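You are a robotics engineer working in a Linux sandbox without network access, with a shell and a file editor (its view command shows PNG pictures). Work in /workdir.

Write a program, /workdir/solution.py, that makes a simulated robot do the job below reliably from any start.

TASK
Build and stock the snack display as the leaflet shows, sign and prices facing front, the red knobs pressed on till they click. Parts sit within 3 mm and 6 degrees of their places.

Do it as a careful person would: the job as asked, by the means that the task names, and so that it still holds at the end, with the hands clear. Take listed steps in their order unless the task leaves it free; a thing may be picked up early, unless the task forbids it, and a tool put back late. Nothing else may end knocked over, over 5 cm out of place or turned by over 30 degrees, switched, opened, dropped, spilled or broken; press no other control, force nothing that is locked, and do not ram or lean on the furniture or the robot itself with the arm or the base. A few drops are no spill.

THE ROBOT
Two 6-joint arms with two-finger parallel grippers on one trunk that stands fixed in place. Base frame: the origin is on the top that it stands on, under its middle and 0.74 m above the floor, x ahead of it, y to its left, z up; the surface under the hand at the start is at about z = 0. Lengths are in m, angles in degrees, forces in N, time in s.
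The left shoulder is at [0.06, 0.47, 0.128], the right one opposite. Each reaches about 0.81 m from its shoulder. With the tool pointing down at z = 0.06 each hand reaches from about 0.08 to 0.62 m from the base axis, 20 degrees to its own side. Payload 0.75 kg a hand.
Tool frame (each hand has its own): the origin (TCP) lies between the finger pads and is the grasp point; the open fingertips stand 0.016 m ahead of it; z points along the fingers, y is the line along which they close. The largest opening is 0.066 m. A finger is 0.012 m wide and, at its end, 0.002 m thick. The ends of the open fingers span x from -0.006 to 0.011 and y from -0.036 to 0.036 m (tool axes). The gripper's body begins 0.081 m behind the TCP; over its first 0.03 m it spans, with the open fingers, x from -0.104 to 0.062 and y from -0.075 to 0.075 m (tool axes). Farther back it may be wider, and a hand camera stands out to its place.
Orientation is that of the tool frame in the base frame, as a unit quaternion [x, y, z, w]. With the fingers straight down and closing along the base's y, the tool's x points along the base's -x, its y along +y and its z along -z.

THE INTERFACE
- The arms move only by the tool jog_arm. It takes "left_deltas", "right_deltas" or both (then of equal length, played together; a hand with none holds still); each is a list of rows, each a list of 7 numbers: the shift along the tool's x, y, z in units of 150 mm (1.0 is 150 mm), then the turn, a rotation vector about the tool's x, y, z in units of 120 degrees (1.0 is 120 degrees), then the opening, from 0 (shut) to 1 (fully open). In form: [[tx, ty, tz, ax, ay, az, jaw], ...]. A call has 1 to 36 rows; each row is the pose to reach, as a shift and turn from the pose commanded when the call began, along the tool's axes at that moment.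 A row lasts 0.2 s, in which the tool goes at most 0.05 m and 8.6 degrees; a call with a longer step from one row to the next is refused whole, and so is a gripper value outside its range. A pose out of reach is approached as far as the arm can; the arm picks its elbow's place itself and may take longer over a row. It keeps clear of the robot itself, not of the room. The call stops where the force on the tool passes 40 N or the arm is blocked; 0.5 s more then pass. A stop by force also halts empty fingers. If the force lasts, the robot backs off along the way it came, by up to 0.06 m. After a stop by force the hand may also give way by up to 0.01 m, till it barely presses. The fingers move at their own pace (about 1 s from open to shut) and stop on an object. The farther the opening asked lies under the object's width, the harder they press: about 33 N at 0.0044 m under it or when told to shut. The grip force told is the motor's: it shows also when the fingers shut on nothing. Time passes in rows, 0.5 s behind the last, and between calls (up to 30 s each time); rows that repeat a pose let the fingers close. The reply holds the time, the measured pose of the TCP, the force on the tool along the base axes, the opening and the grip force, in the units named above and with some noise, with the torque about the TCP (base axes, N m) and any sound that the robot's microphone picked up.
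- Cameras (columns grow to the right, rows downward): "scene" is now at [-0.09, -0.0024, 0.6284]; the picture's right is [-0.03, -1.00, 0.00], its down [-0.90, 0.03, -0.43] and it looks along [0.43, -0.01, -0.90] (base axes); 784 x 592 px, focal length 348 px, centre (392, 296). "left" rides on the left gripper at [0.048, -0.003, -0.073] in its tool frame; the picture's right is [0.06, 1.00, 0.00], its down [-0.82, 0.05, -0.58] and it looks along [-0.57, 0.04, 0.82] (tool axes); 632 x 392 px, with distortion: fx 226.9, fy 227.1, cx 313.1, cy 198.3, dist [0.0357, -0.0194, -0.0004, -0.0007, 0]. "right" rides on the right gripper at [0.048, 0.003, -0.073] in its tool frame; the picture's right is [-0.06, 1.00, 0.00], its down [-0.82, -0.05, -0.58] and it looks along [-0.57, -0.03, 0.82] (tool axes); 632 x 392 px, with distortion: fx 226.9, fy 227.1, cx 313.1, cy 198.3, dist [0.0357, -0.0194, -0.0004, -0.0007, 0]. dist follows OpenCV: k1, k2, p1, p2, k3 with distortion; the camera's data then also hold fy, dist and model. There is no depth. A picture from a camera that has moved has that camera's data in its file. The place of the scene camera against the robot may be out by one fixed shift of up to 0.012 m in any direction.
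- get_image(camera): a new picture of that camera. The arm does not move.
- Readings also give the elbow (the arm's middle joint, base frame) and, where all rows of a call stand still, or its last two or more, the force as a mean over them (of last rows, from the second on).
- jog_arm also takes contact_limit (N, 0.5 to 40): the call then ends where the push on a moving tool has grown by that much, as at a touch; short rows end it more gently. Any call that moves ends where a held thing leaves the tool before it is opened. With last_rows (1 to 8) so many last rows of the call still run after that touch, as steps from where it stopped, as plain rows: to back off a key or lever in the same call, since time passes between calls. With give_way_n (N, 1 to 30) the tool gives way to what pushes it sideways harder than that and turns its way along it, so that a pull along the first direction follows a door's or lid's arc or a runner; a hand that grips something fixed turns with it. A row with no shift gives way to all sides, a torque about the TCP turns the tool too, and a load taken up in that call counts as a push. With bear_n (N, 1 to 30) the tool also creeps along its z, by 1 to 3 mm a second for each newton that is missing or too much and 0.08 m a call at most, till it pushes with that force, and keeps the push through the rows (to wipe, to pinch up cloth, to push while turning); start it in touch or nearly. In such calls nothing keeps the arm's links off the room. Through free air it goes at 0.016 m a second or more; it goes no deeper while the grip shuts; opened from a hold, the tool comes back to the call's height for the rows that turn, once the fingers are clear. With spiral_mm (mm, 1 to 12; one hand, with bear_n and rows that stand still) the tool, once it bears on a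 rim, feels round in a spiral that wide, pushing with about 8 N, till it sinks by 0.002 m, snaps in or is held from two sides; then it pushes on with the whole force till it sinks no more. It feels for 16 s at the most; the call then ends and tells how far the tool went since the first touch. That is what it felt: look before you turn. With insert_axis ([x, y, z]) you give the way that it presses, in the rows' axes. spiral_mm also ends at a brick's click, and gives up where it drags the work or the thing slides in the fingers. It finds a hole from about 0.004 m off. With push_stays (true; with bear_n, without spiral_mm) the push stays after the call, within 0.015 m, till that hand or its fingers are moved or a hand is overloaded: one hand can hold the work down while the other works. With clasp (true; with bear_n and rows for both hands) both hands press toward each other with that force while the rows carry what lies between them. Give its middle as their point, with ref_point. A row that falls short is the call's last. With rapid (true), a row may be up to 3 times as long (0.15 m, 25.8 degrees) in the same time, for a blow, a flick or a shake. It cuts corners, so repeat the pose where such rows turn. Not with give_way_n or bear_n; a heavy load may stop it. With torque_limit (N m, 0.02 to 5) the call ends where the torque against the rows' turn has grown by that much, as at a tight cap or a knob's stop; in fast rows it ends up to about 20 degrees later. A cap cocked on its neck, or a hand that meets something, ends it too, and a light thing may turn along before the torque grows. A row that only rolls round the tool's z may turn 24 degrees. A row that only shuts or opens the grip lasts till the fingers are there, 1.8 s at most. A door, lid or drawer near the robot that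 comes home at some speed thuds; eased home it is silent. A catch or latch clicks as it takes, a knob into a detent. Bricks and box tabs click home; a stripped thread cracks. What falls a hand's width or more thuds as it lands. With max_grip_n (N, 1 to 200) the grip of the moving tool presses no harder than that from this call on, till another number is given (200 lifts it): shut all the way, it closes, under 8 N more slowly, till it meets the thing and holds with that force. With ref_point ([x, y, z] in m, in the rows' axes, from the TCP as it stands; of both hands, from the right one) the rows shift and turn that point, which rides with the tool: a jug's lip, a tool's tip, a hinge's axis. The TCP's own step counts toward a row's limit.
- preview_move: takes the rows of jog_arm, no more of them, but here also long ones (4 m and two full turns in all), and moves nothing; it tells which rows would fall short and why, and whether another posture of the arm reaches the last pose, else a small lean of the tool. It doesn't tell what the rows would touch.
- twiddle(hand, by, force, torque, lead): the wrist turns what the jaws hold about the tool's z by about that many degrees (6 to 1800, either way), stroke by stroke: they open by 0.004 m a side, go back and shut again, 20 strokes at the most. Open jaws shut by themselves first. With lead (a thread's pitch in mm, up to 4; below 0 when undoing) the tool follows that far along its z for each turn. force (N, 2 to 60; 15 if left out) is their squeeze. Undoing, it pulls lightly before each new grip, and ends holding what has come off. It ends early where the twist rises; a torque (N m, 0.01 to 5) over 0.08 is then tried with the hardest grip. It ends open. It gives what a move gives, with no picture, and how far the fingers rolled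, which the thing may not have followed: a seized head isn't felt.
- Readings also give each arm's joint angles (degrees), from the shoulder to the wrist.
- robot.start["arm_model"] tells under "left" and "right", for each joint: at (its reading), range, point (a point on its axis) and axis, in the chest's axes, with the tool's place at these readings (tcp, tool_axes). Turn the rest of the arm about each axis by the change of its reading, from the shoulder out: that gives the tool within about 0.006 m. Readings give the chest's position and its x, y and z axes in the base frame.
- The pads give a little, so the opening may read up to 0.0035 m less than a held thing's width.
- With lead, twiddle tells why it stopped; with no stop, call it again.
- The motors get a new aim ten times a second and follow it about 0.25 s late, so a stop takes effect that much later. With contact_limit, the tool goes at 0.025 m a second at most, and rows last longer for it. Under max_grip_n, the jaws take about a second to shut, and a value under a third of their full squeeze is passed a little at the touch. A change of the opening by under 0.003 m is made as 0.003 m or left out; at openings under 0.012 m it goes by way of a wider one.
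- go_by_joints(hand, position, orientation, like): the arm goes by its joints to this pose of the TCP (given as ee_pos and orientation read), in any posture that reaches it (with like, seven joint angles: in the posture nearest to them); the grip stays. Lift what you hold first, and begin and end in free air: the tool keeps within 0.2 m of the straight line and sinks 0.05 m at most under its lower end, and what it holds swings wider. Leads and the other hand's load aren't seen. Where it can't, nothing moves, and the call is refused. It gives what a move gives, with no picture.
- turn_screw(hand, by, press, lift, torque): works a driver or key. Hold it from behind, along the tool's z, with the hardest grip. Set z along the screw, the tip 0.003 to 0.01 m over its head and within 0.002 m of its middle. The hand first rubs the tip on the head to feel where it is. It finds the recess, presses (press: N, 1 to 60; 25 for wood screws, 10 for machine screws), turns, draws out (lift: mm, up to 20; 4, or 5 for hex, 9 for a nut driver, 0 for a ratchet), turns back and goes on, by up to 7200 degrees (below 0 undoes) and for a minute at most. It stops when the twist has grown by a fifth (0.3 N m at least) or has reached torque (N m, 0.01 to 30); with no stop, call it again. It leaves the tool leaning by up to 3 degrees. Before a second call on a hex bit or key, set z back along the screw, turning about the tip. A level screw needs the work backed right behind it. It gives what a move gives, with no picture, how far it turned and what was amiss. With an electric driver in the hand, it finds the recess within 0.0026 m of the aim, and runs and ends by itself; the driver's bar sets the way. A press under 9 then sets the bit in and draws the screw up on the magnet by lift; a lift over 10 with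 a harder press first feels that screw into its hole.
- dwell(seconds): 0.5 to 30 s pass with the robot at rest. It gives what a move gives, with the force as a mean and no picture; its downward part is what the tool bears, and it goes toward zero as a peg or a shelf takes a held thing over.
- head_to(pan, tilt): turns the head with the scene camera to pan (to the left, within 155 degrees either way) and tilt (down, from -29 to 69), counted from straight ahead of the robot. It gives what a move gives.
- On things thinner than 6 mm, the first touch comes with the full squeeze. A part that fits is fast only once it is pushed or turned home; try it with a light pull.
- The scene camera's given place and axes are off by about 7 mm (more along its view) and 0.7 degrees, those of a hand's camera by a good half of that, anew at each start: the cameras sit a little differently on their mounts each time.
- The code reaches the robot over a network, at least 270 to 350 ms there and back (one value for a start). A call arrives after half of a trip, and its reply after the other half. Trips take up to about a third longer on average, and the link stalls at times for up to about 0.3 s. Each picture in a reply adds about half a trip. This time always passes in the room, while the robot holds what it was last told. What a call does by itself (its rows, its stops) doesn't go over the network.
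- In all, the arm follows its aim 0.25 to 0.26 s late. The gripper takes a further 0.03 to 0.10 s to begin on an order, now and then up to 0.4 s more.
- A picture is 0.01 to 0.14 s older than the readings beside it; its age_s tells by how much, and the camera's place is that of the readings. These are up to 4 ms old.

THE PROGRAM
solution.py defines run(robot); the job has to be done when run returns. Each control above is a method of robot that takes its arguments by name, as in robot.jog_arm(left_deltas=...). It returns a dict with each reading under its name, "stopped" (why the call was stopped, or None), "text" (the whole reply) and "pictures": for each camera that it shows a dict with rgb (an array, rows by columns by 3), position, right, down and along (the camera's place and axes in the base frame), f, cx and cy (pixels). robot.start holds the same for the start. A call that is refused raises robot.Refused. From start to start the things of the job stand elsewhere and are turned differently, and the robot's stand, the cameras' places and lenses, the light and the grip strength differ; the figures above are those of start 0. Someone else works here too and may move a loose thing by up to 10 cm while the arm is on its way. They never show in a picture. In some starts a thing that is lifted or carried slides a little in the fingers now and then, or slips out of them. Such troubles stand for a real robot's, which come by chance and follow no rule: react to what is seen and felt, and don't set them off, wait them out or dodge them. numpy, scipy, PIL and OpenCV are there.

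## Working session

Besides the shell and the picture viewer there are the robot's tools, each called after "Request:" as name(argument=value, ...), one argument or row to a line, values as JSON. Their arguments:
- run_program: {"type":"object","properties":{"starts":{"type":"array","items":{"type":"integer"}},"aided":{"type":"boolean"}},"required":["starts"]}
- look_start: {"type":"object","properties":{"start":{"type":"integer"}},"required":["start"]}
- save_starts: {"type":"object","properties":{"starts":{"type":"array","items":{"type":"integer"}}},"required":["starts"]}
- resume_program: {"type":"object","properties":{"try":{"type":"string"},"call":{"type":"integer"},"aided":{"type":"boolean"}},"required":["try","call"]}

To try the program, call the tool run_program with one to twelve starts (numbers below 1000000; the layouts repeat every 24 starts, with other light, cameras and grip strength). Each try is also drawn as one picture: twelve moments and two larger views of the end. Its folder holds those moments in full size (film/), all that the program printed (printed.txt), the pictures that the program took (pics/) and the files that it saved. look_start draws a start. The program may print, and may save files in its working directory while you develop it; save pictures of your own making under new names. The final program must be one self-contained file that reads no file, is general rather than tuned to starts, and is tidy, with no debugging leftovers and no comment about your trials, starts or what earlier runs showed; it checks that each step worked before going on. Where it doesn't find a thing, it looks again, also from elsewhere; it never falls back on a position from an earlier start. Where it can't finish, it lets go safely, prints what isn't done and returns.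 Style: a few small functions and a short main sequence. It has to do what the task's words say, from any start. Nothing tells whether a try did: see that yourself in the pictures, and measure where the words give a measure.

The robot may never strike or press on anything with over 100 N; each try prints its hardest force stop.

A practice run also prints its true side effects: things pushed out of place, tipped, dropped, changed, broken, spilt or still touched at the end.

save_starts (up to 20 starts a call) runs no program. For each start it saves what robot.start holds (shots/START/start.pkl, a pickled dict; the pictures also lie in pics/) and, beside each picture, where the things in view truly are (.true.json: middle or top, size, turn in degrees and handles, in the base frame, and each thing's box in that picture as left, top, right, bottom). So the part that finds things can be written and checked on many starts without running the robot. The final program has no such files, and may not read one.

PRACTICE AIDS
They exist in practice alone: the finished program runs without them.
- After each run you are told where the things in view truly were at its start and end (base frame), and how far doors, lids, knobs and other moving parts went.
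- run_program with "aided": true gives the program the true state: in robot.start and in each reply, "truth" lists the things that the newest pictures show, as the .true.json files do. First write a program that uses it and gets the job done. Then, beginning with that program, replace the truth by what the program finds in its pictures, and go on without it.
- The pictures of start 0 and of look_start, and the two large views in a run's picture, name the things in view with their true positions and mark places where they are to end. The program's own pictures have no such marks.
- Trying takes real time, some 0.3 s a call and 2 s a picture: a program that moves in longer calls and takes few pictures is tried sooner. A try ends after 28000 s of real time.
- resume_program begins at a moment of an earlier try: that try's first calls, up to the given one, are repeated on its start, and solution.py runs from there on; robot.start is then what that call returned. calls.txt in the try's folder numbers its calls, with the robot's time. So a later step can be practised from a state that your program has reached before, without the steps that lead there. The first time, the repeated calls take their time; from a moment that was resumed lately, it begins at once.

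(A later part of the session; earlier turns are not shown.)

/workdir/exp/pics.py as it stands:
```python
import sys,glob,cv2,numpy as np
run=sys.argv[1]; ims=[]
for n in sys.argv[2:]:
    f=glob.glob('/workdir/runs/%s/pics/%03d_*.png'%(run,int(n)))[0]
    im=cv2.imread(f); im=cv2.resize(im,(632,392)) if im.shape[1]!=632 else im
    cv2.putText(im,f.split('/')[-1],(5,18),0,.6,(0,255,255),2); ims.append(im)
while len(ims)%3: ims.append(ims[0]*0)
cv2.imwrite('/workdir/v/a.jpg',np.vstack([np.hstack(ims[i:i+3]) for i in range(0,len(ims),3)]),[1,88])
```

```bash
cd /workdir; export OMP_NUM_THREADS=1; cat runs/037_start120/printed.txt | head -30; ls runs/037_start120 runs/037_start120/pics | tail -40; python exp/pics.py 037_start120 322 324 325 327 329 331 333 336 368; cat src/e_world.py
```

```text
Trouble: the shelf is not where it was
Trouble: no hand can take the shelf any further
Trouble: no hand can take the shelf any further
Trouble: no hand can take the shelf any further
Trouble: no hand can take the shelf any further
Trouble: no hand can take the shelf any further
Trouble: no hand can take the shelf any further
Trouble: no hand can take the shelf any further
Trouble: no hand can take the shelf any further
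Trouble: no hand can take the shelf any further
Trouble: no hand can take the shelf any further
Not in place: upper shelf, upper green bag, upper pink bag, upper blue bag, lower green bag, lower pink bag, lower blue bag, pink tag, green tag, blue tag
381_scene.json
381_scene.png
382_scene.json
382_scene.png
383_scene.json
383_scene.png
384_scene.json
384_scene.png
385_scene.json
385_scene.png
386_scene.json
386_scene.png
387_scene.json
387_scene.png
388_scene.json
388_scene.png
389_scene.json
389_scene.png
390_scene.json
390_scene.png
391_scene.json
391_scene.png
392_scene.json
392_scene.png
393_scene.json
393_scene.png
394_scene.json
394_scene.png
395_scene.json
395_scene.png
396_scene.json
396_scene.png
397_scene.json
397_scene.png
398_scene.json
398_scene.png
399_scene.json
399_scene.png
400_scene.json
400_scene.png
# ---------------------------------------------------------------- the things in the room, and the survey that finds them

def balls(rows):
    return np.array(rows, float) * MM


PALM_BALLS = balls([(-2, y, -92, 21) for y in (-60, -36, -12, 12, 36, 60)] + [
    (-14, 0, -113, 31), (20, 0, -97, 12), (34, 0, -85, 9), (52, 0, -82, 13), (-74, 0, -112, 29), (-98, 0, -112, 28),
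    (-50, 0, -122, 22), (-5, 0, -155, 40), (0, 0, -200, 42)])
FINGER_BALLS = balls([(x, 1, 15, 1) for x in (1, 5, 9.5)] + [(x, 2.9, 8, 2.3) for x in (-1, 4.5, 10)]
                     + [(x, 5, 0, 3.5) for x in (-2.5, 4, 10.5)] + [(x, 7.5, -10, 5) for x in (-5, 3, 11)]
                     + [(x, 10.8, -22, 7) for x in (-7.5, 2, 11.5)] + [(x, 14, -35, 9.5) for x in (-11, 1, 12)]
                     + [(x, 18, z, 13) for x in (-16, 0, 15) for z in (-52, -68)])
BODY_BLOCKS = np.array([post(45, 0, 30), post(38, 0, 700)]
                       + [b for s in (-1, 1)
                          for b in (post(101, 0, 75, 60, s * 470), post(70, 0, 165, 60, s * 470), block(160, 110, 0, 60, -70, s * 470))])
RESTING = {kind: [np.eye(4)] + [spin(axis, angle * DEG) for axis, angle in others] for kind, others in {
    'plinth': (), 'mast': [(X, 91)], 'header': [(X, 90)], 'knob': [(X, 82)], 'riser': [(X, 90)],
    'shelf': [(X, 90)], 'bag': [(X, 90), (Y, 90)], 'tag': [(X, 90), (Y, 90)]}.items()}


# Half the thickness, a printed and a bare patch (x and z, mm) of the front, and the mix of colours that the ink raises.
PRINTS = {'tag': (7, (np.r_[-11:12:2], (18, 20, 22, 24)), (np.r_[-11:12:2], (7, 9, 11))),
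          'header': (3, (np.r_[-44:45:4], (37, 40, 43, 46)), (np.r_[-80:-61:3, 62:81:3], (41, 44, 47)))}
INKS = {'yellow': (1, -1, 0), 'pink': (-1, 1, 0), 'green': (0, -1, 1), 'blue': (1, 0, -1)}
LOOK_ALIKES = {'pink': ('pink', 'red'), 'red': ('pink', 'red'), 'yellow': ('yellow', 'tan', 'pink'), 'tan': ('yellow', 'tan')}
SLIP = np.diag(np.square([4 * MM, 0.5 * MM, 4 * MM, 1.5 * DEG, 6 * DEG, 1.5 * DEG]))
PALM = slice(len(PALM_BALLS))
FINGERS, LINKS = slice(PALM.stop, PALM.stop + 2 * len(FINGER_BALLS)), slice(-11, -2)
COARSE = [0, 5, 9, 11, 13, 14, -6, -8, -10]


def finger_frames(width):
    return [shift(y=width / 2), np.diag([1.0, -1, 1, 1]) @ shift(y=width / 2)]


def arm_balls(side, q, width):
    """Middles and radii of balls that hold an arm; the palm's come first, then the fingers', then the links'."""
    frames = links(side, q)
    hand = np.vstack([PALM_BALLS[:, :3]] + [carry(T, FINGER_BALLS[:, :3]) for T in finger_frames(width)])
    forearm, upper = np.outer(np.linspace(0, 0.26, 7), [0, 0, 1]), np.outer([0.29, 0.22, 0.15, 0.08], [0, 0, 1])
    return (np.concatenate([carry(frames[-1], hand), carry(frames[2], forearm), carry(frames[1], upper)], -2),
            np.r_[PALM_BALLS[:, 3], FINGER_BALLS[:, 3], FINGER_BALLS[:, 3], np.full(11, 0.04)])


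def lay(shape, T):
    """Shifts a turned shape so that it rests on the table, its middle over the origin."""
    middle = carry(T, shape.middle[None])[0]
    return shift(-middle[X], -middle[Y], -carry(T, shape.corners)[:, Z].min()) @ T


class Camera(Frame):
    def __init__(self, belief, parent, data, cov):
        self.nominal = (inv(parent.pose()) if parent else np.eye(4)) @ pose_of_picture(data)
        super().__init__(belief, parent, self.nominal, cov)
        self.view, self.gains = View(data, self), []


class World:
    def __init__(self, joints, pictures):
        self.belief = belief = Filter()
        self.tools = {side: Tool(belief, side, joints[side]) for side in SIDES}
        self.widths = dict.fromkeys(SIDES, OPENING)
        self.cameras = {side: Camera(belief, tool, pictures[side], doubt(3, 4, 0.4, 0.4)) for side, tool in self.tools.items()}
        self.cameras['scene'] = Camera(belief, None, pictures['scene'], doubt(8, 10, 0.7, 0.7))
        self.parts = [Part(belief, *entry) for entry in KIT]
        self.plinth, self.leaflet, self.wall, self.rearranged = self.parts[0], None, None, False

    def known(self, but=()):
        return [part for part in self.parts if part.known and part not in but]

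    def loose(self):
        return [part for part in self.known() if not part.parent]

    def floor(self):
        """The height that hands have to travel at, as parts not yet found may stand anywhere."""
        return max([0.075] + [part.shape.corners[:, Z].max() for part in self.parts if not part.known])

    def picture(self, name, data):
        camera = self.cameras[name]
        picture = Picture(data, camera)
        if camera.parent:
            camera.parent.move_to(inverse(name, pose_of_picture(data) @ inv(camera.nominal)))
        else:
            camera.local, camera.nominal = pose_of_picture(data) @ inv(camera.nominal) @ camera.local, pose_of_picture(data)
            self.cover_robot(picture)
        return picture

    def align_camera(self, picture):
        """Finds how a hand's camera sits on its mount, from the outline of the fingers."""
        tool = picture.camera.parent
        M, rows, cov = self.belief.relation(tool, picture.camera)
        fit = Fit(picture, fingers(self.widths[tool.side]), 'dark', M, cov + doubt(1.5, 1.5, 0.2, 0.2))
        if fit.count and fit.edges > 0.7:
            damping = np.linalg.inv(np.eye(6) + fit.information @ doubt(0.5, 0.5, 0.5, 0.5))
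            self.belief.update(rows, damping @ fit.information, damping @ fit.pull)

    def cover_robot(self, picture):
        """Marks the pixels of the scene picture that the robot may fill."""
        M = inv(picture.camera.pose())
        for side, tool in self.tools.items():
            middles, radii = arm_balls(side, tool.q, self.widths[side])
            for seen, radius in zip(carry(M, middles), radii):
                if seen[Z] > 0.1:
                    cv2.circle(picture.covered, picture.project(seen).astype(int), int(picture.focal * (radius + 0.012) / seen[Z]), 1, -1)
        for x, y, _, dx, dy, dz, radius in np.delete(BODY_BLOCKS, 1, 0):
            corners = faces_of(prism(rect(2 * dx, 2 * dy, x, y, radius) / MM, 0, 2 * dz / MM))[0].reshape(-1, 3)
            cv2.fillConvexPoly(picture.covered, cv2.convexHull(picture.project(carry(M, corners)).astype(np.int32)), 1)

    def screens(self, picture, part, reach=0.4):
        """The convex solids that may stand between the camera and a part."""
        C, found = picture.camera.pose(), []
        for other in self.known([part]):
            N = inv(other.pose()) @ C
            if norm(other.middle() - part.middle()) < reach:
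                axes = np.vstack([np.eye(3), -np.eye(3)])
                found += [(np.c_[axes, axes @ b[:3] + np.tile(b[3:6], 2)], N, -0.4 * MM) for b in other.shape.blocks]
        tool = picture.camera.parent
        if tool:
            found += [(planes, picture.camera.local, 0.7 * MM) for planes in fingers(self.widths[tool.side], True).planes]
        return found

    def outline(self, view, part):
        return Outline(view, part.shape, inv(view.camera.pose()) @ part.pose(), self.screens(view, part))

    def sight(self, side, T, parts, points):
        """How much of the parts a hand's camera would see around each of the points, with the hand at T."""
        tool = self.tools[side]
        here, tool.q = tool.q, tool.reading_for(T)
        seen = np.vstack([carry(part.pose(), self.outline(self.cameras[side].view, part).points) for part in parts])
        tool.q = here
        return np.exp(-norm(seen - points[:, None]) / (35 * MM)).sum(1)

    def fit(self, picture, part):
        M, _, cov = self.belief.relation(part, picture.camera)
        return Fit(picture, part.shape, part.colour, M, cov, self.screens(picture, part))

    def thorough_fit(self, picture, part):
        """Allows that the part has slid, in the fingers or on the table, or that the hand is off, where that fits much better."""
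        fit, tool = self.fit(picture, part), picture.camera.parent
        if part.parent is tool:
            excuses = [(part, SLIP, tool.pose()), (part, 4 * SLIP, tool.pose())]
        else:
            excuses = [(tool, doubt(2, 2, 0.5, 0.5), tool.pose())]
            if not part.parent and part is not self.plinth and fit.shown > 0.5:
                excuses.append((part, doubt(5, 0, 0, 10), shift(*part.middle())))
        for frame, cov, axes in excuses:
            if fit.merit < 0.74:
                before = self.belief.cov.copy()
                frame.loosen(cov, axes)
                if (wider := self.fit(picture, part)).merit > fit.merit + 0.07:
                    fit = wider
                else:
                    self.belief.cov = before
        return fit

    def accept(self, picture, part, fit):
        self.belief.update(self.belief.relation(part, picture.camera)[1], fit.information, fit.pull)
        if part.kind in PRINTS and not part.parent and picture.camera.parent:
            self.read(picture, part)

    def ink(self, picture, part, T):
        """How much more ink the face in view has where the print would be than where it would not, with the part at T."""
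        M, (y, *patches), inks = inv(picture.camera.pose()) @ T, PRINTS[part.kind], []
        for xs, zs in patches:
            seen = carry(M, np.stack(np.meshgrid(xs, np.sign(inv(M)[Y, 3]) * y, zs), -1).reshape(-1, 3) * MM)
            shown = picture.shows(picture.project(seen))
            for planes, N, margin in self.screens(picture, part):
                shown &= ~behind(planes, N[:3, 3], carry(N, seen), margin + 2 * MM)
            if shown.mean() < 0.6:
                return np.nan
            inks.append(np.log(lookup(picture.rgb, picture.project(seen[shown])[None])[0].mean(0) + 8) @ INKS[part.colour])
        return inks[0] - inks[1]

    def read(self, picture, part):
        """Counts a vote on which face is the printed one; a part that has had a fall may also be upside down."""
        eye, inverted = (inv(part.pose()) @ picture.camera.pose())[:3, 3], shift(*2 * part.shape.middle) @ spin(Y, np.pi)
        squareness, ink = abs(unit(eye - part.shape.middle)[Y]), self.ink(picture, part, part.pose())
        if squareness < 0.25 or np.isnan(ink):
            return
        if part.maybe_inverted and (other := self.ink(picture, part, part.pose() @ inverted)) > max(ink, 0.13):
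            part.turn(inverted)
            ink = other
        part.maybe_inverted &= ink < 0.13
        part.print_votes -= np.sign(eye[Y]) * np.clip(ink / 0.09 - 1, -1, 1) * min(0.16 * squareness / (eye @ eye), 1.5)
        if part.print_votes < 0:
            part.print_votes *= -1
            part.turn(spin(Z, np.pi))

    def track(self, picture, subjects=()):
        """Fits the known parts in view; tells for each whether it is there, or leaves it out where the picture cannot tell."""
        views, verdicts = [], {}
        for part in self.known():
            outline = self.outline(picture, part)
            if len(outline) > 15 and (part in subjects or len(outline) > min(0.3 * outline.whole, 80)):
                views.append((len(outline) * (2 if part in subjects else 1), part))
        parts = [part for _, part in sorted(views, key=lambda view: -view[0])]
        parts = [part for k, part in enumerate(parts) if k < 8 or part in subjects or not picture.camera.parent]
        for part in parts + [part for part in parts if part in subjects]:
            if not verdicts.get(part) and (verdict := self.confirm(picture, part, part in subjects and picture.camera.parent)) is not None:
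                verdicts[part] = verdict
        return verdicts

    def confirm(self, picture, part, thorough=False):
        """Takes in the fit of a part if it is there, and tells how clear that is; None where the picture cannot tell."""
        fit = (self.thorough_fit if thorough else self.fit)(picture, part)
        if fit.count and fit.edges > (0.42 if fit.paint > 0.25 or part.kind == 'plinth' else 0.58) and fit.surprise < 40:
            self.accept(picture, part, fit)
            part.missed *= fit.count < 45
            return fit.edges * min(1, 0.5 + fit.shown)
        if fit.count > 25 and fit.shown > 0.2:
            part.missed += fit.edges + fit.paint / 2 < 0.5
            return False
        return None


def on_table(picture, pixels):
    C = picture.camera.pose()
    rays = np.c_[(pixels - picture.centre) / picture.focal, np.ones(len(pixels))] @ C[:3, :3].T
    return C[:3, 3] - rays * C[Z, 3] / rays[:, 2:]


def find_leaflet(world, picture):
    """Fits a white sheet that leans back on its long edge, and returns the pixels of the ends of that edge with the lean."""
    def pixels(sheets, points):
        x, y, turn, lean, width = sheets.T
        T = inv(picture.camera.pose()) @ shift(x, y) @ spin(Z, turn - 90 * DEG) @ spin(X, -lean)
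        return picture.project(carry(T, width[:, None, None] * np.c_[points[:, 0], 0 * points[:, 0], points[:, 1] + 0.355]))

    def whiteness(sheets, *rings):
        at = pixels(sheets, np.vstack(rings))
        return np.where(picture.shows(at), lookup(white, at), 0.4).mean(1)

    def ring(grown):
        corners = rect(1 + 2 * grown, 0.71 + 2 * grown)
        return np.linspace(corners, np.roll(corners, 1, 0), 14).reshape(-1, 2)

    white = picture.tint('white').copy()
    for part in world.known():
        erase(white, picture, part.hulls(), 0.4 * (part is not world.plinth))
    usual, leeway = np.array([0.5, 0, 0, 30 * DEG, 0.41]), np.array([0.08, 0.3, 5 * DEG, 4 * DEG, 0.015])
    mean, spread = np.zeros(5), np.eye(5)
    for band in np.geomspace(0.12, 0.012, 10):
        cloud = RANDOM.multivariate_normal(mean, spread, 1500, method='cholesky')
        sheets = usual + cloud * leeway
        marks = whiteness(sheets, ring(-band), ring(-band / 2), ring(-0.15)) - whiteness(sheets, ring(band / 2), ring(band))
        best = cloud[np.argsort(0.004 * (cloud ** 2).sum(1) - marks)[:50]]
        mean, spread = best.mean(0), 1.5 * np.cov(best.T) + 0.1 * spread
    if marks.max() < 0.25:
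        return None
    sheet = usual + mean * leeway
    return pixels(sheet[None], np.array([[-0.5, -0.355], [0.5, -0.355]]))[0], sheet[3]


def leaflet_block(world):
    """The pose and block that hold the leaning leaflet."""
    foot, lean = world.leaflet
    left, right = on_table(world.cameras['scene'].view, foot)
    T = shift(*(left + right) / 2) @ spin(Z, np.arctan2(*(right - left)[1::-1])) @ spin(X, 3 * DEG - lean)
    return T, block(norm(right - left) / MM + 16, 150, -5, 320, y=72)


def find_wall(picture):
    """The pixel straight ahead where the table ends at the wall."""
    ahead, aside = np.meshgrid(np.arange(0.5, 0.9, 0.002), np.linspace(-0.5, 0.5, 51))
    pixels = picture.project(carry(inv(picture.camera.pose()), np.stack([ahead, aside, 0 * ahead], -1)))
    return pixels[len(pixels) // 2, np.cumsum(lookup(picture.tint('table'), pixels).mean(0) - 0.15).argmax()]


def wall_block(world):
    return shift(*on_table(world.cameras['scene'].view, world.wall[None])[0]), block(400, 2000, 0, 1000, x=195)


def free_table(world, step):
    """A grid over the table top."""
    grid = np.stack(np.meshgrid(np.arange(-0.08, 0.72, step), np.arange(-0.62, 0.62, step), [0]), -1).reshape(-1, 3)
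    if world.leaflet:
        T, b = leaflet_block(world)
        local = carry(inv(T), grid)
        grid = grid[(abs(local[:, X]) > b[3] + 0.2 * local[:, Y]) | (local[:, Y] < -0.012)]
    return grid


def likely_poses(picture, evidence, shape, rest, grid):
    """The places and turns on the table in which the shape, resting in a given way, covers the most evidence."""
    M, rest, found, chosen = inv(picture.camera.pose()), lay(shape, rest), [], []
    samples = shape.points[RANDOM.choice(len(shape.points), 60)] * 0.85 + shape.middle * 0.15
    evidence = evidence - 0.8 * cv2.blur(evidence.clip(0), (int(1500 * np.ptp(shape.corners, axis=0)[Y]) + 15,) * 2)
    middles = picture.project(carry(M, grid + carry(rest, shape.middle[None])))
    near = lookup(cv2.dilate(cv2.blur(evidence, (3, 3)), np.ones((9, 9))), middles[:len(middles) // 2 * 2].reshape(2, -1, 2)).ravel() > 0.2
    places = RANDOM.permutation(grid[:len(near)][near & picture.shows(middles[:len(near)])])[:2500]
    turns = np.arange(0, (1, 360, 180)[shape.turns if rest[Z, Z] > 0.9 else 1], 10) * DEG
    for T in spin(Z, turns) @ rest if len(places) else ():
        pixels = picture.project(carry(M, places[:, None] + carry(T, samples)))
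        marks = (lookup(evidence, pixels) * picture.shows(pixels)).mean(1)
        found += [(marks[i], shift(*places[i]) @ T) for i in np.argsort(-marks)[:60]]
    for mark, T in sorted(found, key=lambda entry: -entry[0]):
        if mark < 0.02 or len(chosen) == 6:
            break
        if all(norm(carry(T, shape.middle[None]) - carry(U, shape.middle[None])) > 0.018
               or norm(step_of(inv(U) @ T)[3:]) > 25 * DEG for U in chosen):
            chosen.append(T)
    return chosen if rest[Z, Z] > 0.9 else chosen[:4] + [T @ inv(rest) @ spin(Z, np.pi) @ rest for T in chosen[:4]]


def erase(image, picture, hulls, value=0):
    for hull in hulls:
        ring = cv2.convexHull(picture.project(carry(inv(picture.camera.pose()), hull)).round().astype(np.int32))
        cv2.fillConvexPoly(image, ring, value)
        cv2.polylines(image, [ring], True, value, 3)


def ground(world, points):
    """The height of the table or of the plinth under points."""
    over = abs(carry(inv(world.plinth.pose()), points)[:, :2]) < world.plinth.shape.blocks[0, 3:5]
    return over.all(1) * world.plinth.known * PLATE * MM


def unexplained(world, picture, part):
    """How much each pixel looks like the part, and is not taken up by another part or by the leaflet's paper."""
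    evidence = (picture.tint(part.colour) - picture.tint('table')).clip(0)
    for other in world.known([part]):
        if not part.doubted or part.colour in LOOK_ALIKES.get(other.colour, [other.colour]):
            erase(evidence, picture, other.hulls())
    if world.leaflet and part.colour == 'white':
        T, b = leaflet_block(world)
        erase(evidence, picture, [carry(T, np.array([(x, 0, z) for x in (-b[3], b[3]) for z in (0, 2 * b[5])]))])
    return evidence


def resting_poses(world, picture, evidence, part):
    """Where the part may stand on the table or on the plinth; a doubted part may have tipped over."""
    grid = free_table(world, 0.008 if part is world.plinth else 0.004)
    if part.known and not (part.doubted and picture.camera.parent):
        grid = grid[norm(grid - part.middle() * [1, 1, 0]) < 0.14]
    if part is not world.plinth:
        grid[:, Z] = ground(world, grid)
    against = (picture.tint(part.colour) - picture.tint('table')).clip(None, 0)
    for rest in RESTING[part.kind][:None if part.doubted else 1]:
        for T in likely_poses(picture, evidence + against, part.shape, rest, grid):
            yield T @ spin(Z, np.pi * (part is world.plinth and part.known and T[:3, X] @ part.pose()[:3, X] < 0))


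def leaning_poses(picture, evidence, shape):
    """Poses, turned any way, in which the shape reaches as far to all sides as one of the largest blots of evidence does."""
    patches = cv2.morphologyEx(np.uint8(evidence > 0.5), cv2.MORPH_CLOSE, np.ones((7, 7)))
    _, labels, sizes, middles = cv2.connectedComponentsWithStats(patches)
    turns, compass = motion(np.c_[np.zeros((4000, 3)), Rotation.random(4000, RANDOM).as_rotvec()]), disc(1, corners=16)
    corners = carry(turns, shape.corners[::1 + len(shape.corners) // 120] - shape.middle)
    for blot in 1 + np.argsort(-sizes[1:, -1])[:min(3, np.sum(sizes[1:, -1] > 200))]:
        reach = (np.argwhere(labels == blot)[:, ::-1] @ compass.T).max(0)
        pixels, depths = np.tile(middles[blot], (len(turns), 1)), np.full((len(turns), 1), 0.25)
        for _ in range(4):
            at = np.c_[(pixels - picture.centre) / picture.focal, np.ones(len(turns))] * depths
            misses = (picture.project(corners + at[:, None]) @ compass.T).max(1) - reach
            pixels, depths = pixels - misses @ compass / 8, depths * (1 + misses.mean(1, keepdims=True) / reach.mean())
        poses = picture.camera.pose() @ shift(*at.T) @ turns @ shift(*-shape.middle)
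        costs = abs(misses).mean(1) / reach.mean() + (abs(carry(poses, shape.outline)[..., Z].min(1) - 0.015) - 0.03).clip(0) * 5
        for _ in range(8):
            if costs[k := costs.argmin()] < 0.12:
                yield poses[k]
            costs[(poses[:, :3, Z] @ poses[k, :3, Z] > 0.93) & (abs(poses[:, :3, X] @ poses[k, :3, X]) > 0.93 * bool(shape.turns))] = np.inf


def sightings(world, picture, part):
    """Fits of the part to what is unexplained in a picture, each with a mark; a doubted part may lean on something."""
    evidence, screens = unexplained(world, picture, part), world.screens(picture, part, np.inf)
    C, _, shaky = world.belief.relation(picture.camera, None)
    guesses = [(T, doubt(4, 1, 0.4, 7), 1) for T in resting_poses(world, picture, evidence, part)]
    if part.doubted and picture.camera.parent and part is not world.plinth:
        guesses += [(T, doubt(5, 5, 8, 8), 0.9) for T in leaning_poses(picture, evidence, part.shape)]
    for T, cov, odds in guesses:
        A, B = adjoint(inv(T) @ shift(*carry(T, part.shape.middle[None])[0])), adjoint(inv(T) @ C)
        fit = Fit(picture, part.shape, part.colour, inv(C) @ T, A @ cov @ A.T + B @ shaky @ B.T / 2, screens, 200)
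        if fit.count and fit.outline.outer.any():
            fresh = lookup(evidence, (fit.outline.pixels - 2 * fit.outline.normals)[None])[0][fit.outline.outer].mean()
            yield odds * fit.edges * min(1, 1.5 * fresh) * min(1, 0.4 + fit.shown), fit, odds < 1


def lay_near(world, part, T):
    """The resting pose nearest to T."""
    rest = min((lay(part.shape, R) for R in RESTING[part.kind]), key=lambda R: norm(R[Z, :3] - T[Z, :3]))
    turn, middle = T[:3, :3] @ rest[:3, :3].T, carry(T, part.shape.middle[None])
    height = 0 if part is world.plinth else ground(world, middle)[0]
    return shift(*middle[0, :2], height) @ spin(Z, np.arctan2(turn[Y, X], turn[X, X])) @ rest


def detect(world, picture, part, least=0.45):
    """Looks for a part anywhere on the table, and tells how clear the find is. A part thought to be in the same place is not."""
    found = [entry for entry in sightings(world, picture, part) if entry[0] >= least]
    if not found:
        return 0
    mark, fit, leans = max(found, key=lambda entry: entry[0] + 0.12 * np.log(entry[1].count))
    T = picture.camera.pose() @ fit.pose
    part.stand(T if leans else lay_near(world, part, T), doubt(30, 15, 10, 20) if leans else doubt(30, 0.2, 0.15, 20))
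    world.accept(picture, part, retarget(fit, inv(picture.camera.pose()) @ part.pose()))
    room = Room([(part.pose(), b) for b in part.shape.blocks])
    for other in world.loose():
        if other not in (part, world.plinth) and room.gaps(carry(other.pose(), other.shape.points)).min() < -5 * MM:
            other.known = False
    world.rearranged = True
    return mark


def retarget(fit, M):
    """States a fit's finding relative to another prior pose."""
    fit.pull = fit.pull - fit.information @ (fit.step - step_of(inv(M) @ fit.pose))
    return fit
```

```bash
cd /workdir; cat src/f_plan.py
```

```text
# ---------------------------------------------------------------- planning: grips, places to regrip, and ways between them

LIFT, PICK_PLAY, PUT_PLAY, REGRIP, FAR_FETCHED = 35 * MM, 7 * MM, 2.5 * MM, 2.5, 50
ALIKE = {kind: spin(Z, np.arange(0, 360, 360 if kind in PRINTS else 180 if shape.turns else 7.5) * DEG) for kind, shape in SHAPES.items()}


class Grip:
    """A pose of the tool on a part, with the fingers' opening there, and how far back they are clear of the part."""

    def __init__(self, kind, pose, width, cost):
        self.pose, self.width, self.cost = pose, width, cost
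        points = carry(inv(pose), SHAPES[kind].points)
        between = abs(points[:, X] - 2 * MM) < 10 * MM - 0.3 * points[:, Z].clip(-0.06, 0)
        self.back = np.clip(26 * MM - points[between, Z].min(), 25 * MM, 60 * MM)
        self.sound = np.all(Room([(inv(pose), b) for b in SHAPES[kind].blocks]).gaps(PALM_BALLS[:, :3]) > PALM_BALLS[:, 3] + 4 * MM)


def hold(width, spots, ahead, headings, leans, cost=0.0, best=0, blind=99):
    """Grips that pinch the spots (x, z) with the fingers' point ahead of the TCP.

    With a lean above 0 the camera is on top, and from the lean called blind on it cannot see the part's foot.
    """
    return [(shift(x * MM, 0, z * MM) @ spin(Z, heading * DEG) @ spin(Y, np.pi + lean * DEG) @ shift(-2 * MM, 0, -ahead * MM),
             width * MM, cost + ((lean - best) / 50) ** 2 + 3 * (lean >= blind))
            for x, z in spots for heading in headings for lean in leans]


def both(x, z):
    return [(-x, z), (x, z)]


LEANS, SLIGHT = range(-60, 61, 10), range(-30, 31, 10)
HOLDS = {
    'mast': hold(18, [(0, 75), (0, 100), (0, 130)], 0, [0], range(40, 91, 10), best=60)
            + hold(18, [(0, 130)], 0, [0], range(-70, -39, 10), 2, best=-50) + hold(12, [(0, 195)], 0, [0], LEANS, 8),
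    'header': hold(6, [(0, 40)], 0, [0, 180], LEANS) + hold(6, both(35, 40), 0, [0, 180], LEANS, 0.3)
    + hold(6, both(65, 40), 0, [0, 180], LEANS, 1),
    'knob': hold(27, [(0, 18.5)], 3, [0], range(-30, 61, 10), best=-10, blind=10)
    + hold(27, [(0, 18.5)], 3, [0], (-60, -50, -40), 3, best=-10),
    'riser': hold(28, [(0, 30)], 3, [0], LEANS),
    'shelf': hold(40, [(0, 16)], 5, [0], LEANS) + hold(40, both(33, 16), 5, [0], LEANS, 0.3) + hold(40, both(66, 16), 5, [0], LEANS, 3)
             + hold(13, both(33, 20), 8, [90], SLIGHT, 1) + hold(27.5, both(106.25, 20), 8, [90], SLIGHT, 4),
    'bag': hold(52, [(0, 45), (0, 56)], 5, [90], LEANS, blind=20) + hold(52, [(0, 68)], 8, [90], LEANS, 0.5, blind=20)
           + hold(26, [(0, 33)], 5, [0], LEANS, 0.7, blind=10) + hold(3.3, [(0, 76.5)], 11, [0], range(-50, 51, 10), 6, blind=10),
    'tag': hold(36, [(0, 25)], 8, [90, 270], LEANS, blind=20) + hold(36, [(0, 27)], 11, [90, 270], range(-15, 11, 5), 0.5)
           + hold(14, [(0, 25)], 8, [0, 180], LEANS, 0.3),
}
# Shallow grips, for parts that lie on their sides.
HOLDS['mast'] += hold(18, [(0, 100), (0, 130)], 10, [0], (-70, -60, 50, 60, 70, 80, 90), 4, best=60)
HOLDS['knob'] += hold(27, [(0, 18.5)], 8, [0], (-60, -40, -20, 20, 40, 50), 4)
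HOLDS['tag'] += hold(36, [(0, 22)], 13, [90, 270], (-60, -50, 40, 50), 3)
# A header that lies flat is taken by its long edges, and goes on the masts from a level hand.
HOLDS['header'] += [(shift(z=27.5 * MM) @ spin(X, face * DEG) @ T, width, cost) for face in (-90, 90)
                    for T, width, cost in hold(55, [(0, 0)], 9, [0, 180], range(-45, 46, 15), 12)]
# Grips from all round, that can only lay a fallen part down anew.
AROUND = range(-165, 181, 15)
RESCUES = {'mast': hold(18, [(0, 75), (0, 100)], 10, [0], AROUND), 'header': [], 'knob': hold(27, [(0, 18.5)], 8, [0], AROUND),
           'riser': hold(28, [(0, 22)], 8, [0], AROUND), 'shelf': hold(27.5, both(106.25, 20), 8, [90], (-50, -40, 40, 50)),
           'bag': hold(52, [(0, 25), (0, 45)], 9, [90], AROUND) + hold(26, [(0, 25)], 5, [0], AROUND),
           'tag': hold(36, [(0, 16)], 12, [90, 270], AROUND) + hold(14, [(0, 16)], 8, [0, 180], AROUND)}


def opening_for(width, play):
    return min(width + 2 * play, OPENING)


class Room:
    """The blocks that a moving arm has to keep clear of."""

    def __init__(self, placed):
        blocks = np.array([b for _, b in placed])
        self.frames = inv(np.array([T for T, _ in placed]) @ shift(*blocks[:, :3].T)).astype(np.float32)
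        self.halves, self.radii = blocks[:, None, 3:6].astype(np.float32), blocks[:, 6:].astype(np.float32)

    @classmethod
    def of(cls, world, but=(), give=0.0):
        """The room without some parts, and with the bags smaller by what they give."""
        placed = [(np.eye(4), b) for b in BODY_BLOCKS]
        placed += [(part.pose(), b - np.r_[0, 0, 0, give, give, 0, 0] * (part.kind == 'bag'))
                   for part in world.known(but) for b in part.shape.blocks]
        return cls(placed + [make(world) for make, seen in ((leaflet_block, world.leaflet), (wall_block, world.wall)) if seen is not None])

    def distances(self, points, chosen):
        beyond = abs(carry(self.frames[chosen], points.astype(np.float32))) - self.halves[chosen]
        x, y, z = beyond[..., X] + self.radii[chosen], beyond[..., Y] + self.radii[chosen], beyond[..., Z]
        flat = np.hypot(x.clip(0), y.clip(0)) + np.minimum(np.maximum(x, y), 0) - self.radii[chosen]
        return np.hypot(flat.clip(0), z.clip(0)) + np.minimum(np.maximum(flat, z), 0)

    def gaps(self, points):
        """How far each point is from the nearest block, as long as that is under 0.08 m."""
        flat = points.reshape(-1, 3)
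        middle = flat.mean(0)
        near = self.distances(middle[None], slice(None))[:, 0] < norm(flat - middle).max() + 0.08
        return self.distances(flat, near).min(0, initial=1).reshape(points.shape[:-1])


def arm_gaps(room, side, q, width, floor=0.0):
    """The least gap of the palm and links, and that of the fingers."""
    middles, radii = arm_balls(side, q, width)
    gaps = [np.minimum(room.gaps(middles[..., k, :]), middles[..., k, Z] - floor) - radii[k] for k in (PALM, FINGERS, LINKS)]
    return np.minimum(gaps[0].min(-1), gaps[2].min(-1)), gaps[1].min(-1)


def widest_play(world, side, part, grip):
    """How far the fingers can open where they stand, and still back out freely."""
    room, q = Room.of(world, [part]), inverse(side, world.tools[side].pose() @ shift(z=-np.linspace(0, grip.back, 4)))
    plays = [play for play in np.arange(3, 9) * MM if arm_gaps(room, side, q, opening_for(grip.width, play))[1].min() > 1.5 * MM]
    return max(plays, default=PUT_PLAY)


def strain(q):
    """Grows towards the ends of the joints' ranges, and has no end beyond them."""
    near = np.exp(-np.minimum(q - JOINT_LOW, JOINT_HIGH - q).clip(-AT_A_PINCH) / (np.array([3, 5, 10, 10, 8, 10]) * DEG)).sum(-1)
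    return np.where(within_limits(q), near, np.inf)


BODY, SHYNESS = Room([(np.eye(4), b) for b in BODY_BLOCKS]), 13 * MM
GRIPS, RESCUE_GRIPS = ({kind: [grip for grip in (Grip(kind, *entry) for entry in entries) if grip.sound] for kind, entries in table.items()}
                       for table in (HOLDS, RESCUES))


class Use:
    """How a hand takes or leaves a part at a place: with which grip, from which side of the part, and at what cost."""

    def __init__(self, side, grip, turn=None, cost=np.inf):
        self.side, self.grip, self.turn, self.cost = side, grip, turn, cost


def readings(world, side, T):
    tool = world.tools[side]
    return inverse(side, T) - tool.offsets(tool.q)


def rate(world, room, part, place, side, grip, rise=LIFT, play=PICK_PLAY):
    """The best way to use a grip at a place: free and easy on the joints, also on the ways back and up, and with a view of the foot."""
    T = place @ ALIKE[part.kind] @ grip.pose
    stations = np.stack([T, T @ shift(z=-grip.back / 2), T @ shift(z=-grip.back), shift(z=rise / 2) @ T, shift(z=rise) @ T], 1)
    q = readings(world, side, stations)
    costs = strain(q).max(1) + np.where(np.ptp(q, axis=1).max(1) < 60 * DEG, 0, np.inf)
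    chosen = np.argsort(costs)[:np.isfinite(costs).sum()][:24]
    if not len(chosen):
        return Use(side, grip)
    palm, tips = (gaps.min(1) for gaps in arm_gaps(room, side, inverse(side, stations[chosen]), opening_for(grip.width, play)))
    own = np.minimum(*arm_gaps(BODY, side, q[chosen, :4:3], opening_for(grip.width, play), -1)).min(1) - SHYNESS
    crowding = np.exp(-abs(palm) / (10 * MM)) + np.exp(-abs(tips) / (2 * MM)) + np.exp(-own.clip(-8 * MM) / (5 * MM))
    eyes, foot = (stations[chosen, ::3] @ world.cameras[side].local)[..., None, :3, 3], place[:3, 3] + [0, 0, rise - 8 * MM]
    hidden = np.mean(room.gaps(foot + (eyes - foot) * np.linspace(0.3, 0.9, 12)[:, None]).min(-1) < 3 * MM, 1)
    costs = np.where((palm > 3 * MM) & (tips > 0), costs[chosen] + 3 * crowding + 3 * hidden, np.inf)
    return Use(side, grip, ALIKE[part.kind][chosen[costs.argmin()]], costs.min())


def guess(world, room, part, places, side, grip):
    """Roughly what rate would find at each of many places; a few balls stand for the arm."""
    q = readings(world, side, places[:, None] @ ALIKE[part.kind][::1 + len(ALIKE[part.kind]) // 8] @ grip.pose)
    costs = strain(q) + 0.3 * RANDOM.random(q.shape[:-1])
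    q, costs = q[np.arange(len(q)), costs.argmin(1)], costs.min(1)
    if (reached := np.isfinite(costs)).any():
        middles, radii = arm_balls(side, q[reached], grip.width)
        gaps = np.minimum(room.gaps(middles[:, COARSE]), middles[:, COARSE, Z]) - radii[COARSE]
        costs[reached] += 3 * np.exp(-gaps.min(1).clip(-25 * MM) / (10 * MM))
    return costs


# The half sizes of what enters (mm), how far the part is tipped about y and x as it does,
# and how far it keeps off the wall (mm; below 0 over a pin).
ROUND = [(1, 0), (0.7, 0.7), (0, 1)]
TIPS = {'mast': (12, 12, 12 * np.array(ROUND), 1.5), 'header': (6, 6, [(0, 17)], -1.4), 'knob': (6, 6, 16 * np.array(ROUND), -1.5),
        'riser': (3, 3, 10 * np.array(ROUND), -0.5), 'shelf': (3, 3, [(0, 9)], -0.5),
        'bag': (26, 13, [(5, 11)], 1.8), 'tag': (18, 7, [(7, 15)], 1.5)}
HEIGHTS = np.array([9, 4.5, 2, -1, -3.5, -6, -9])


def entry(kind, x, y):
    """A way into a seat, as poses over its mouth: the lowest point dips in beside the wall, leans on it, and the part rights itself."""
    half_x, half_y, _, margin = TIPS[kind]
    boxy = kind in ('bag', 'tag')
    tip = np.interp(HEIGHTS, [-9, 4.5, 9], [0, 1.5, 1.7]) * DEG
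    way = (np.sign if boxy else unit)(np.array([x, y]))
    aside = margin * np.interp(HEIGHTS, [-9, -4, 0, 4.5, 9], [0, 0.8, -1, -2.5, -2.5])[:, None] * way
    drop = tip * norm(np.array([half_x * x, half_y * y])) * (1.4 if boxy else 1)
    return shift(*aside.T * MM, (HEIGHTS + drop + (kind == 'knob') * (HEIGHTS > -5) * 2) * MM) @ motion(np.outer(tip, [0, 0, 0, -y, x, 0]))


def best_entries(world, side, part, width, place):
    """Entries that are easy on the joints, turn none of them back, and keep clear; place gives the hand's poses for them."""
    room, rated = Room.of(world, [part]), []
    top = part.shape.outline[part.shape.outline[:, Z] > 20 * MM]
    tips = sorted({(s * x, t * y) for x, y in TIPS[part.kind][2] for s in (-1, 1) for t in (-1, 1)})
    for (x, y), scale in itertools.product(tips, (1, 0.6, 0.2)):
        way = entry(part.kind, x * scale, y * scale)
        poses = place(way)
        q = readings(world, side, poses)
        palm, pads = arm_gaps(room, side, inverse(side, poses), width)
        if within_limits(q).all() and palm.min() > -MM:
            near = min(pads.min(), room.gaps(carry(poses[:3] @ part.local, top)).min() if part.kind != 'header' else 1)
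            steps = np.diff(q[:5], axis=0)
            wavering = Arm.SLACK / DEG @ np.exp(-(steps * np.sign(steps.sum(0))).min(0).clip(0) / (0.2 * DEG))
            rated.append((strain(q).max() + 3 * np.exp(-palm.min() / (10 * MM)) + 3 * np.exp(-near / (2 * MM)) + wavering - 3 * scale, way))
    if not rated:
        raise Trouble(f'the {side} arm cannot tip the {part} into its place')
    rated.sort(key=lambda option: option[0])
    return [way for cost, way in rated[:4] if cost < rated[0][0] + 1.5]


class Move:
    """One hand takes the part, and leaves it at its seat or at a spot on the table."""

    def __init__(self, cost, take, leave, spot=None):
        self.cost, self.side, self.grip, self.pick_turn, self.put_turn, self.spot = cost, take.side, take.grip, take.turn, leave.turn, spot


def cheapest(options):
    return min(options, key=lambda option: option.cost)


def wear(part, side, grip):
    """The cost of a grip for being like those that have failed on the part."""
    return sum(count * np.exp(-norm(step_of(inv(failed.pose) @ grip.pose)) / 0.3)
               for (hand, failed), count in part.tried.items() if hand == side)


def ways_to_take(world, room, part, grips=GRIPS):
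    takes = [rate(world, room, part, part.pose(), side, grip) for side in SIDES for grip in grips[part.kind]]
    for take in takes:
        take.cost += 0.3 * take.grip.cost + wear(part, take.side, take.grip)
    return takes


def plan_move(world, part, goal, rise, later=None):
    """The next move that gets a part to its goal, by way of a free spot on the table if no one grip suits both ends.

    With later, the room as it will be at the part's turn, the move ends at a spot where the part can wait for that.
    """
    room = Room.of(world, [part])
    takes = ways_to_take(world, room, part)
    if np.isinf(cheapest(takes).cost):
        takes = ways_to_take(world, Room.of(world, [part], 7 * MM), part)
    leaves = [rate(world, later or room, part, goal, take.side, take.grip, rise, PUT_PLAY) for take in takes]
    for leave in leaves:
        leave.cost = 2 * leave.cost + 0.7 * leave.grip.cost + wear(part, leave.side, leave.grip)
    if np.isinf(cheapest(leaves).cost):
        raise Trouble(f'no hand can bring the {part} to its place')
    unread = np.inf if later else 30 * (part.maybe_inverted and fallen(part))
    best = cheapest(Move(unread + take.cost + leave.cost, take, leave) for take, leave in zip(takes, leaves))
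    for _ in range(4):
        if best.cost > cheapest(takes).cost + cheapest(leaves).cost + REGRIP + 1.5:
            best = cheapest([best] + regrips(world, (room, later or room), part, takes, leaves))
        if best.cost < FAR_FETCHED:
            break
    if np.isinf(best.cost) and fallen(part):
        best = cheapest([best] + tumbles(world, room, part))
    if np.isinf(best.cost):
        raise Trouble(f'no hand can take the {part} any further')
    return best


def fallen(part):
    return part.pose()[Z, Z] < 0.9


def lying_poses(part):
    """The ways in which a part can lie on the table, on either face."""
    return RESTING[part.kind][1:] + [inv(rest) for rest in RESTING[part.kind][1:]]


def tumbles(world, room, part):
    """Moves that lay a fallen part down where one of the usual grips can stand it up."""
    takes, moves = ways_to_take(world, room, part, RESCUE_GRIPS), []
    for rest in lying_poses(part):
        steep = [grip for grip in GRIPS[part.kind] if (rest @ ALIKE[part.kind] @ grip.pose)[:, Z, Z].min() < -0.45]
        usual = [Use(side, grip, cost=0.3 * grip.cost + REGRIP) for side in SIDES for grip in steep]
        moves += regrips(world, (room, room), part, takes, usual, lay(part.shape, rest))
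    return moves


def regrips(world, rooms, part, takes, leaves, rest=np.eye(4)):
    """Moves to free spots, each with the cost of going on from there; a spot that leads no further is a last resort."""
    spots, ends = free_spots(world, rooms, part, rest), []
    for room, uses in zip(rooms, (takes, leaves)):
        uses = sorted((use for use in uses if np.isfinite(use.cost)), key=lambda use: use.cost)[:60]
        if not uses:
            return []
        ends.append((uses, np.array([use.cost + guess(world, room, part, spots, use.side, use.grip) for use in uses])))
    detour = FAR_FETCHED + 20 * norm(spots[:, :3, 3] - world.plinth.middle())
    hopes = ends[0][1].min(0) + np.minimum(ends[1][1].min(0), detour) + RANDOM.exponential(0.5, len(spots))
    moves = []
    for k in np.argsort(hopes)[:min(14, np.isfinite(hopes).sum())]:
        best = []
        for room, (uses, costs) in zip(rooms, ends):
            rated = [(uses[i], rate(world, room, part, spots[k], uses[i].side, uses[i].grip))
                     for i in np.argsort(costs[:, k] + RANDOM.random(len(uses)))[:7]]
            best.append(min(((far.cost + here.cost, far, here) for far, here in rated), key=lambda entry: entry[0]))
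        moves.append(Move(best[0][0] + REGRIP + min(best[1][0], detour[k]), *best[0][1:], spots[k]))
    return moves


def plan_rest(world, part, takes, rest=np.eye(4), shun=None):
    """A move that leaves a part on the table, well away from the point to shun."""
    room, moves = Room.of(world, [part]), []
    spots = free_spots(world, [room], part, rest)
    if shun is not None:
        spots = spots[norm(spots[:, :3, 3] - shun) > 0.2]
    for take in takes:
        costs = guess(world, room, part, spots, take.side, take.grip) + RANDOM.random(len(spots))
        for spot in spots[np.argsort(costs)[:25]]:
            leave = rate(world, room, part, spot, take.side, take.grip)
            moves.append(Move(take.cost + leave.cost, take, leave, spot))
    if not any(np.isfinite(move.cost) for move in moves):
        raise Trouble(f'there is no room to put the {part} down')
    return cheapest(moves)


def plan_riddance(world, part, use):
    """A move that empties a hand: the part is left upright if the way it lies in the fingers allows that, else as nearly so as can be."""
    swings = motion(np.outer([0, 12, -12, 35, -35], np.r_[0, 0, 0, use.grip.pose[:3, Y]]) * DEG)
    for k, rest in enumerate([np.eye(4), *swings, *lying_poses(part)]):
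        with contextlib.suppress(Trouble):
            return plan_rest(world, part, [use], shift(z=5 * MM * bool(k)) @ lay(part.shape, rest))
    raise Trouble(f'there is no room to put the {part} down')


def move_away(world, parts, point):
    """The first of the parts that can be moved well away from a point, with that move."""
    for part in parts:
        takes = sorted(ways_to_take(world, Room.of(world, [part]), part), key=lambda take: take.cost)
        with contextlib.suppress(Trouble):
            return part, plan_rest(world, part, takes[:5], shun=point)
    return None


def neighbours(world, point, but):
    """The loose parts near a point, the nearest first."""
    distances = {part: norm(carry(part.pose(), part.shape.outline) - point).min()
                 for part in world.loose() if part not in (world.plinth, *but)}
    return sorted((part for part in distances if distances[part] < 0.18), key=distances.get)


def make_room(world, part):
    """Returns a loose neighbour that makes a part hard to take, with a move that gets it out of the way."""
    def effort(*gone):
        return cheapest(ways_to_take(world, Room.of(world, [part, *gone]), part)).cost

    near = neighbours(world, part.middle(), [part])
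    if (now := effort()) > 6 and effort(*near) < now - 2:
        return move_away(world, sorted(near, key=effort), part.middle())
    return None


def free_spots(world, rooms, part, rest, count=400):
    """Poses of the part resting on the table with free room around it, drawn mostly from where both arms reach."""
    grid = free_table(world, 0.01)
    grid = grid[(grid[:, X] > 0.05) & (grid[:, X] < 0.6) & (abs(grid[:, Y]) < 0.44)]
    grid = grid[np.argsort(abs(grid[:, Y]) - RANDOM.gumbel(0, 0.1, len(grid)))[:4 * count]]
    spots = shift(*grid.T) @ spin(Z, RANDOM.uniform(0, 2 * np.pi, len(grid))) @ rest
    foot = part.shape.outline[carry(rest, part.shape.outline)[:, Z] < 12 * MM][::2]
    return spots[np.min([room.gaps(carry(spots, foot)) for room in rooms], (0, 2)) > 15 * MM][:count]


def viewpoints(world, side, target, count, sides=()):
    """Easy, free poses of the hand, well apart, from which its camera sees a point ahead of the fingers, from one of the given sides."""
    turns = spin(Z, RANDOM.uniform(0, 2 * np.pi, 600)) @ spin(Y, np.pi + RANDOM.uniform(-50, 40, 600) * DEG)
    T = shift(*target) @ turns @ shift(x=-0.005, z=-RANDOM.uniform(0.045, 0.175, 600) - world.floor())
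    room, q = Room.of(world), inverse(side, T)
    T, q = T[strain(q) < 0.7], q[strain(q) < 0.7]
    clear = np.minimum(*arm_gaps(room, side, q, OPENING, world.floor())) > 45 * MM if len(q) else []
    T, q, chosen = T[clear], q[clear], []
    rays = unit((T @ world.cameras[side].local)[:, :3, 3] - target)
    hidden = room.gaps(target + rays[:, None] * np.arange(0.045, 0.2, 0.008)[:, None]).min(1) < 0 if len(q) else 0
    costs = strain(q) + 0.2 * norm(q - world.tools[side].q) + 3 * norm(T[:, :3, 3] - target) + 2 * (1 + T[:, Z, Z]) + 2 * hidden
    if len(sides):
        costs += 4 * np.maximum(0, 0.65 - (rays @ np.transpose(sides)).max(1))
    for _ in range(min(count, len(q))):
        chosen.append(costs.argmin())
        costs = costs + 3 * np.exp(-norm(q - q[chosen[-1]]) / (45 * DEG))
    return T[chosen]


class Route:
    """Finds a way through the joints' space that keeps the arm and its load clear of everything."""

    def __init__(self, world, side, width, load=None, barred=(), floor=0.0):
        self.side, self.width, self.floor, self.room = side, width, floor, Room.of(world, [load])
        self.offsets = world.tools[side].offsets(world.tools[side].q)
        self.barred, self.margin = np.reshape(barred, (-1, 6)) + self.offsets, 25 * MM
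        self.cargo = carry(load.local, load.shape.outline) if load else None

    def gaps(self, q):
        """For each posture, the least gap to the things in the room, and the height over the floor."""
        middles, radii = arm_balls(self.side, q, self.width)
        middles, radii = middles[:, :LINKS.stop], radii[:LINKS.stop]
        gaps, heights = (self.room.gaps(middles) - radii).min(1), (middles[..., Z] - radii).min(1)
        if self.cargo is not None:
            points = carry(forward(self.side, q), self.cargo)
            gaps = np.minimum(gaps, self.room.gaps(points).min(1))
            heights = np.minimum(heights, points[..., Z].min(1) + min(self.floor, 0.03))
        return np.c_[gaps, heights - self.floor]

    def free(self, a, b):
        q = np.linspace(a, b, 2 + int(abs((b - a) * [1, 1, 0.9, 0.5, 0.5, 0.3]).sum() / (2.2 * DEG)))
        if np.any(norm(q[:, None] - self.barred) < self.berths):
            return False
        for some in (q[len(q) // 2:][:1], *np.array_split(q, 1 + len(q) // 12)):
            tips = forward(self.side, some)[:, :3, 3]
            needed = np.min([gap + 0.25 * norm(tips - end)[:, None] - 0.002 for end, gap in self.ends], 0).clip(None, self.margin)
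            if np.any(self.gaps(some) < needed):
                return False
        return True

    def way_out(self, q):
        """The straight way from a posture till the hand is well clear: upward with a load, else back along the fingers."""
        direction = -forward(self.side, q)[:3, Z] if self.cargo is None else np.eye(3)[Z]
        path = inverse(self.side, shift(*np.outer(np.arange(0, 0.14, 0.01), direction).T) @ forward(self.side, q))
        easy = excess(path[1:] - self.offsets) < max(0, excess(q - self.offsets) + 0.5 * DEG)
        path = path[:np.argmin(np.r_[True, easy & (abs(np.diff(path, axis=0)).max(1) < 12 * DEG), False])]
        gaps = self.gaps(path).clip(None, 0.8 * self.margin)
        marks = gaps[:np.argmax(np.r_[np.any(gaps < gaps[0].clip(None, 4 * MM) - 2 * MM, 1), True])] @ [1, 0.3]
        return list(path[:1 + np.argmax(marks > marks.max() - MM)])

    def detour(self, trees):
        """A random posture near those that the trees have reached, or between them; mostly higher and drawn in."""
        start, goal = (tree[int(len(tree) * RANDOM.random() ** 2)][-1] for tree in trees)
        while True:
            share = RANDOM.choice([0, 1, RANDOM.random()])
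            q = start + share * (goal - start)
            if RANDOM.random() < 0.5:
                q = inverse(self.side, shift(*RANDOM.normal([0, 0.02 * SIDES[self.side], 0.07], 0.05)) @ forward(self.side, q))
            else:
                q = q + RANDOM.normal([0, -14, 0, 0, 0, 0], [10, 12, 15, 15, 15, 15]) * DEG
            if within_limits(q := np.minimum(q - self.offsets, JOINT_HIGH - 0.5 * DEG)):
                return q + self.offsets

    def shorten(self, path):
        for k in range(len(path) - 2, 0, -1):
            if self.free(path[k - 1], path[k + 1]):
                del path[k]
        return path

    def between(self, start, goal):
        """Grows a tree from each end till they meet, with less margin the longer that takes; returns the waypoints after start."""
        self.ends = [(forward(self.side, q)[:3, 3], self.gaps(q[None])[0]) for q in (start, goal)]
        self.berths = (0.8 * np.minimum(norm(self.barred - start), norm(self.barred - goal))).clip(None, 20 * DEG)
        if self.free(start, goal):
            return [goal]
        trees, found = ([[start]], [[goal]]), []
        for attempt in range(1200):
            q, joined, self.margin = self.detour(trees), [], np.interp(attempt, [150, 900], [25 * MM, 9 * MM])
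            for tree in trees:
                nearest = sorted(tree, key=lambda branch: length(branch + [q]) + norm(branch[-1] - q))[:3]
                joined.append(next((branch for branch in nearest if self.free(branch[-1], q)), None))
                tree += [joined[-1] + [q]] if joined[-1] else []
            if all(joined):
                found.append(joined[0] + [q] + joined[1][::-1])
            if len(found) > 2 or (found and attempt > 40):
                return self.shorten(min(found, key=length))[1:]
        raise Trouble(f'the {self.side} arm finds no free way')


def length(path):
    return norm(np.diff(path, axis=0)).sum()
```

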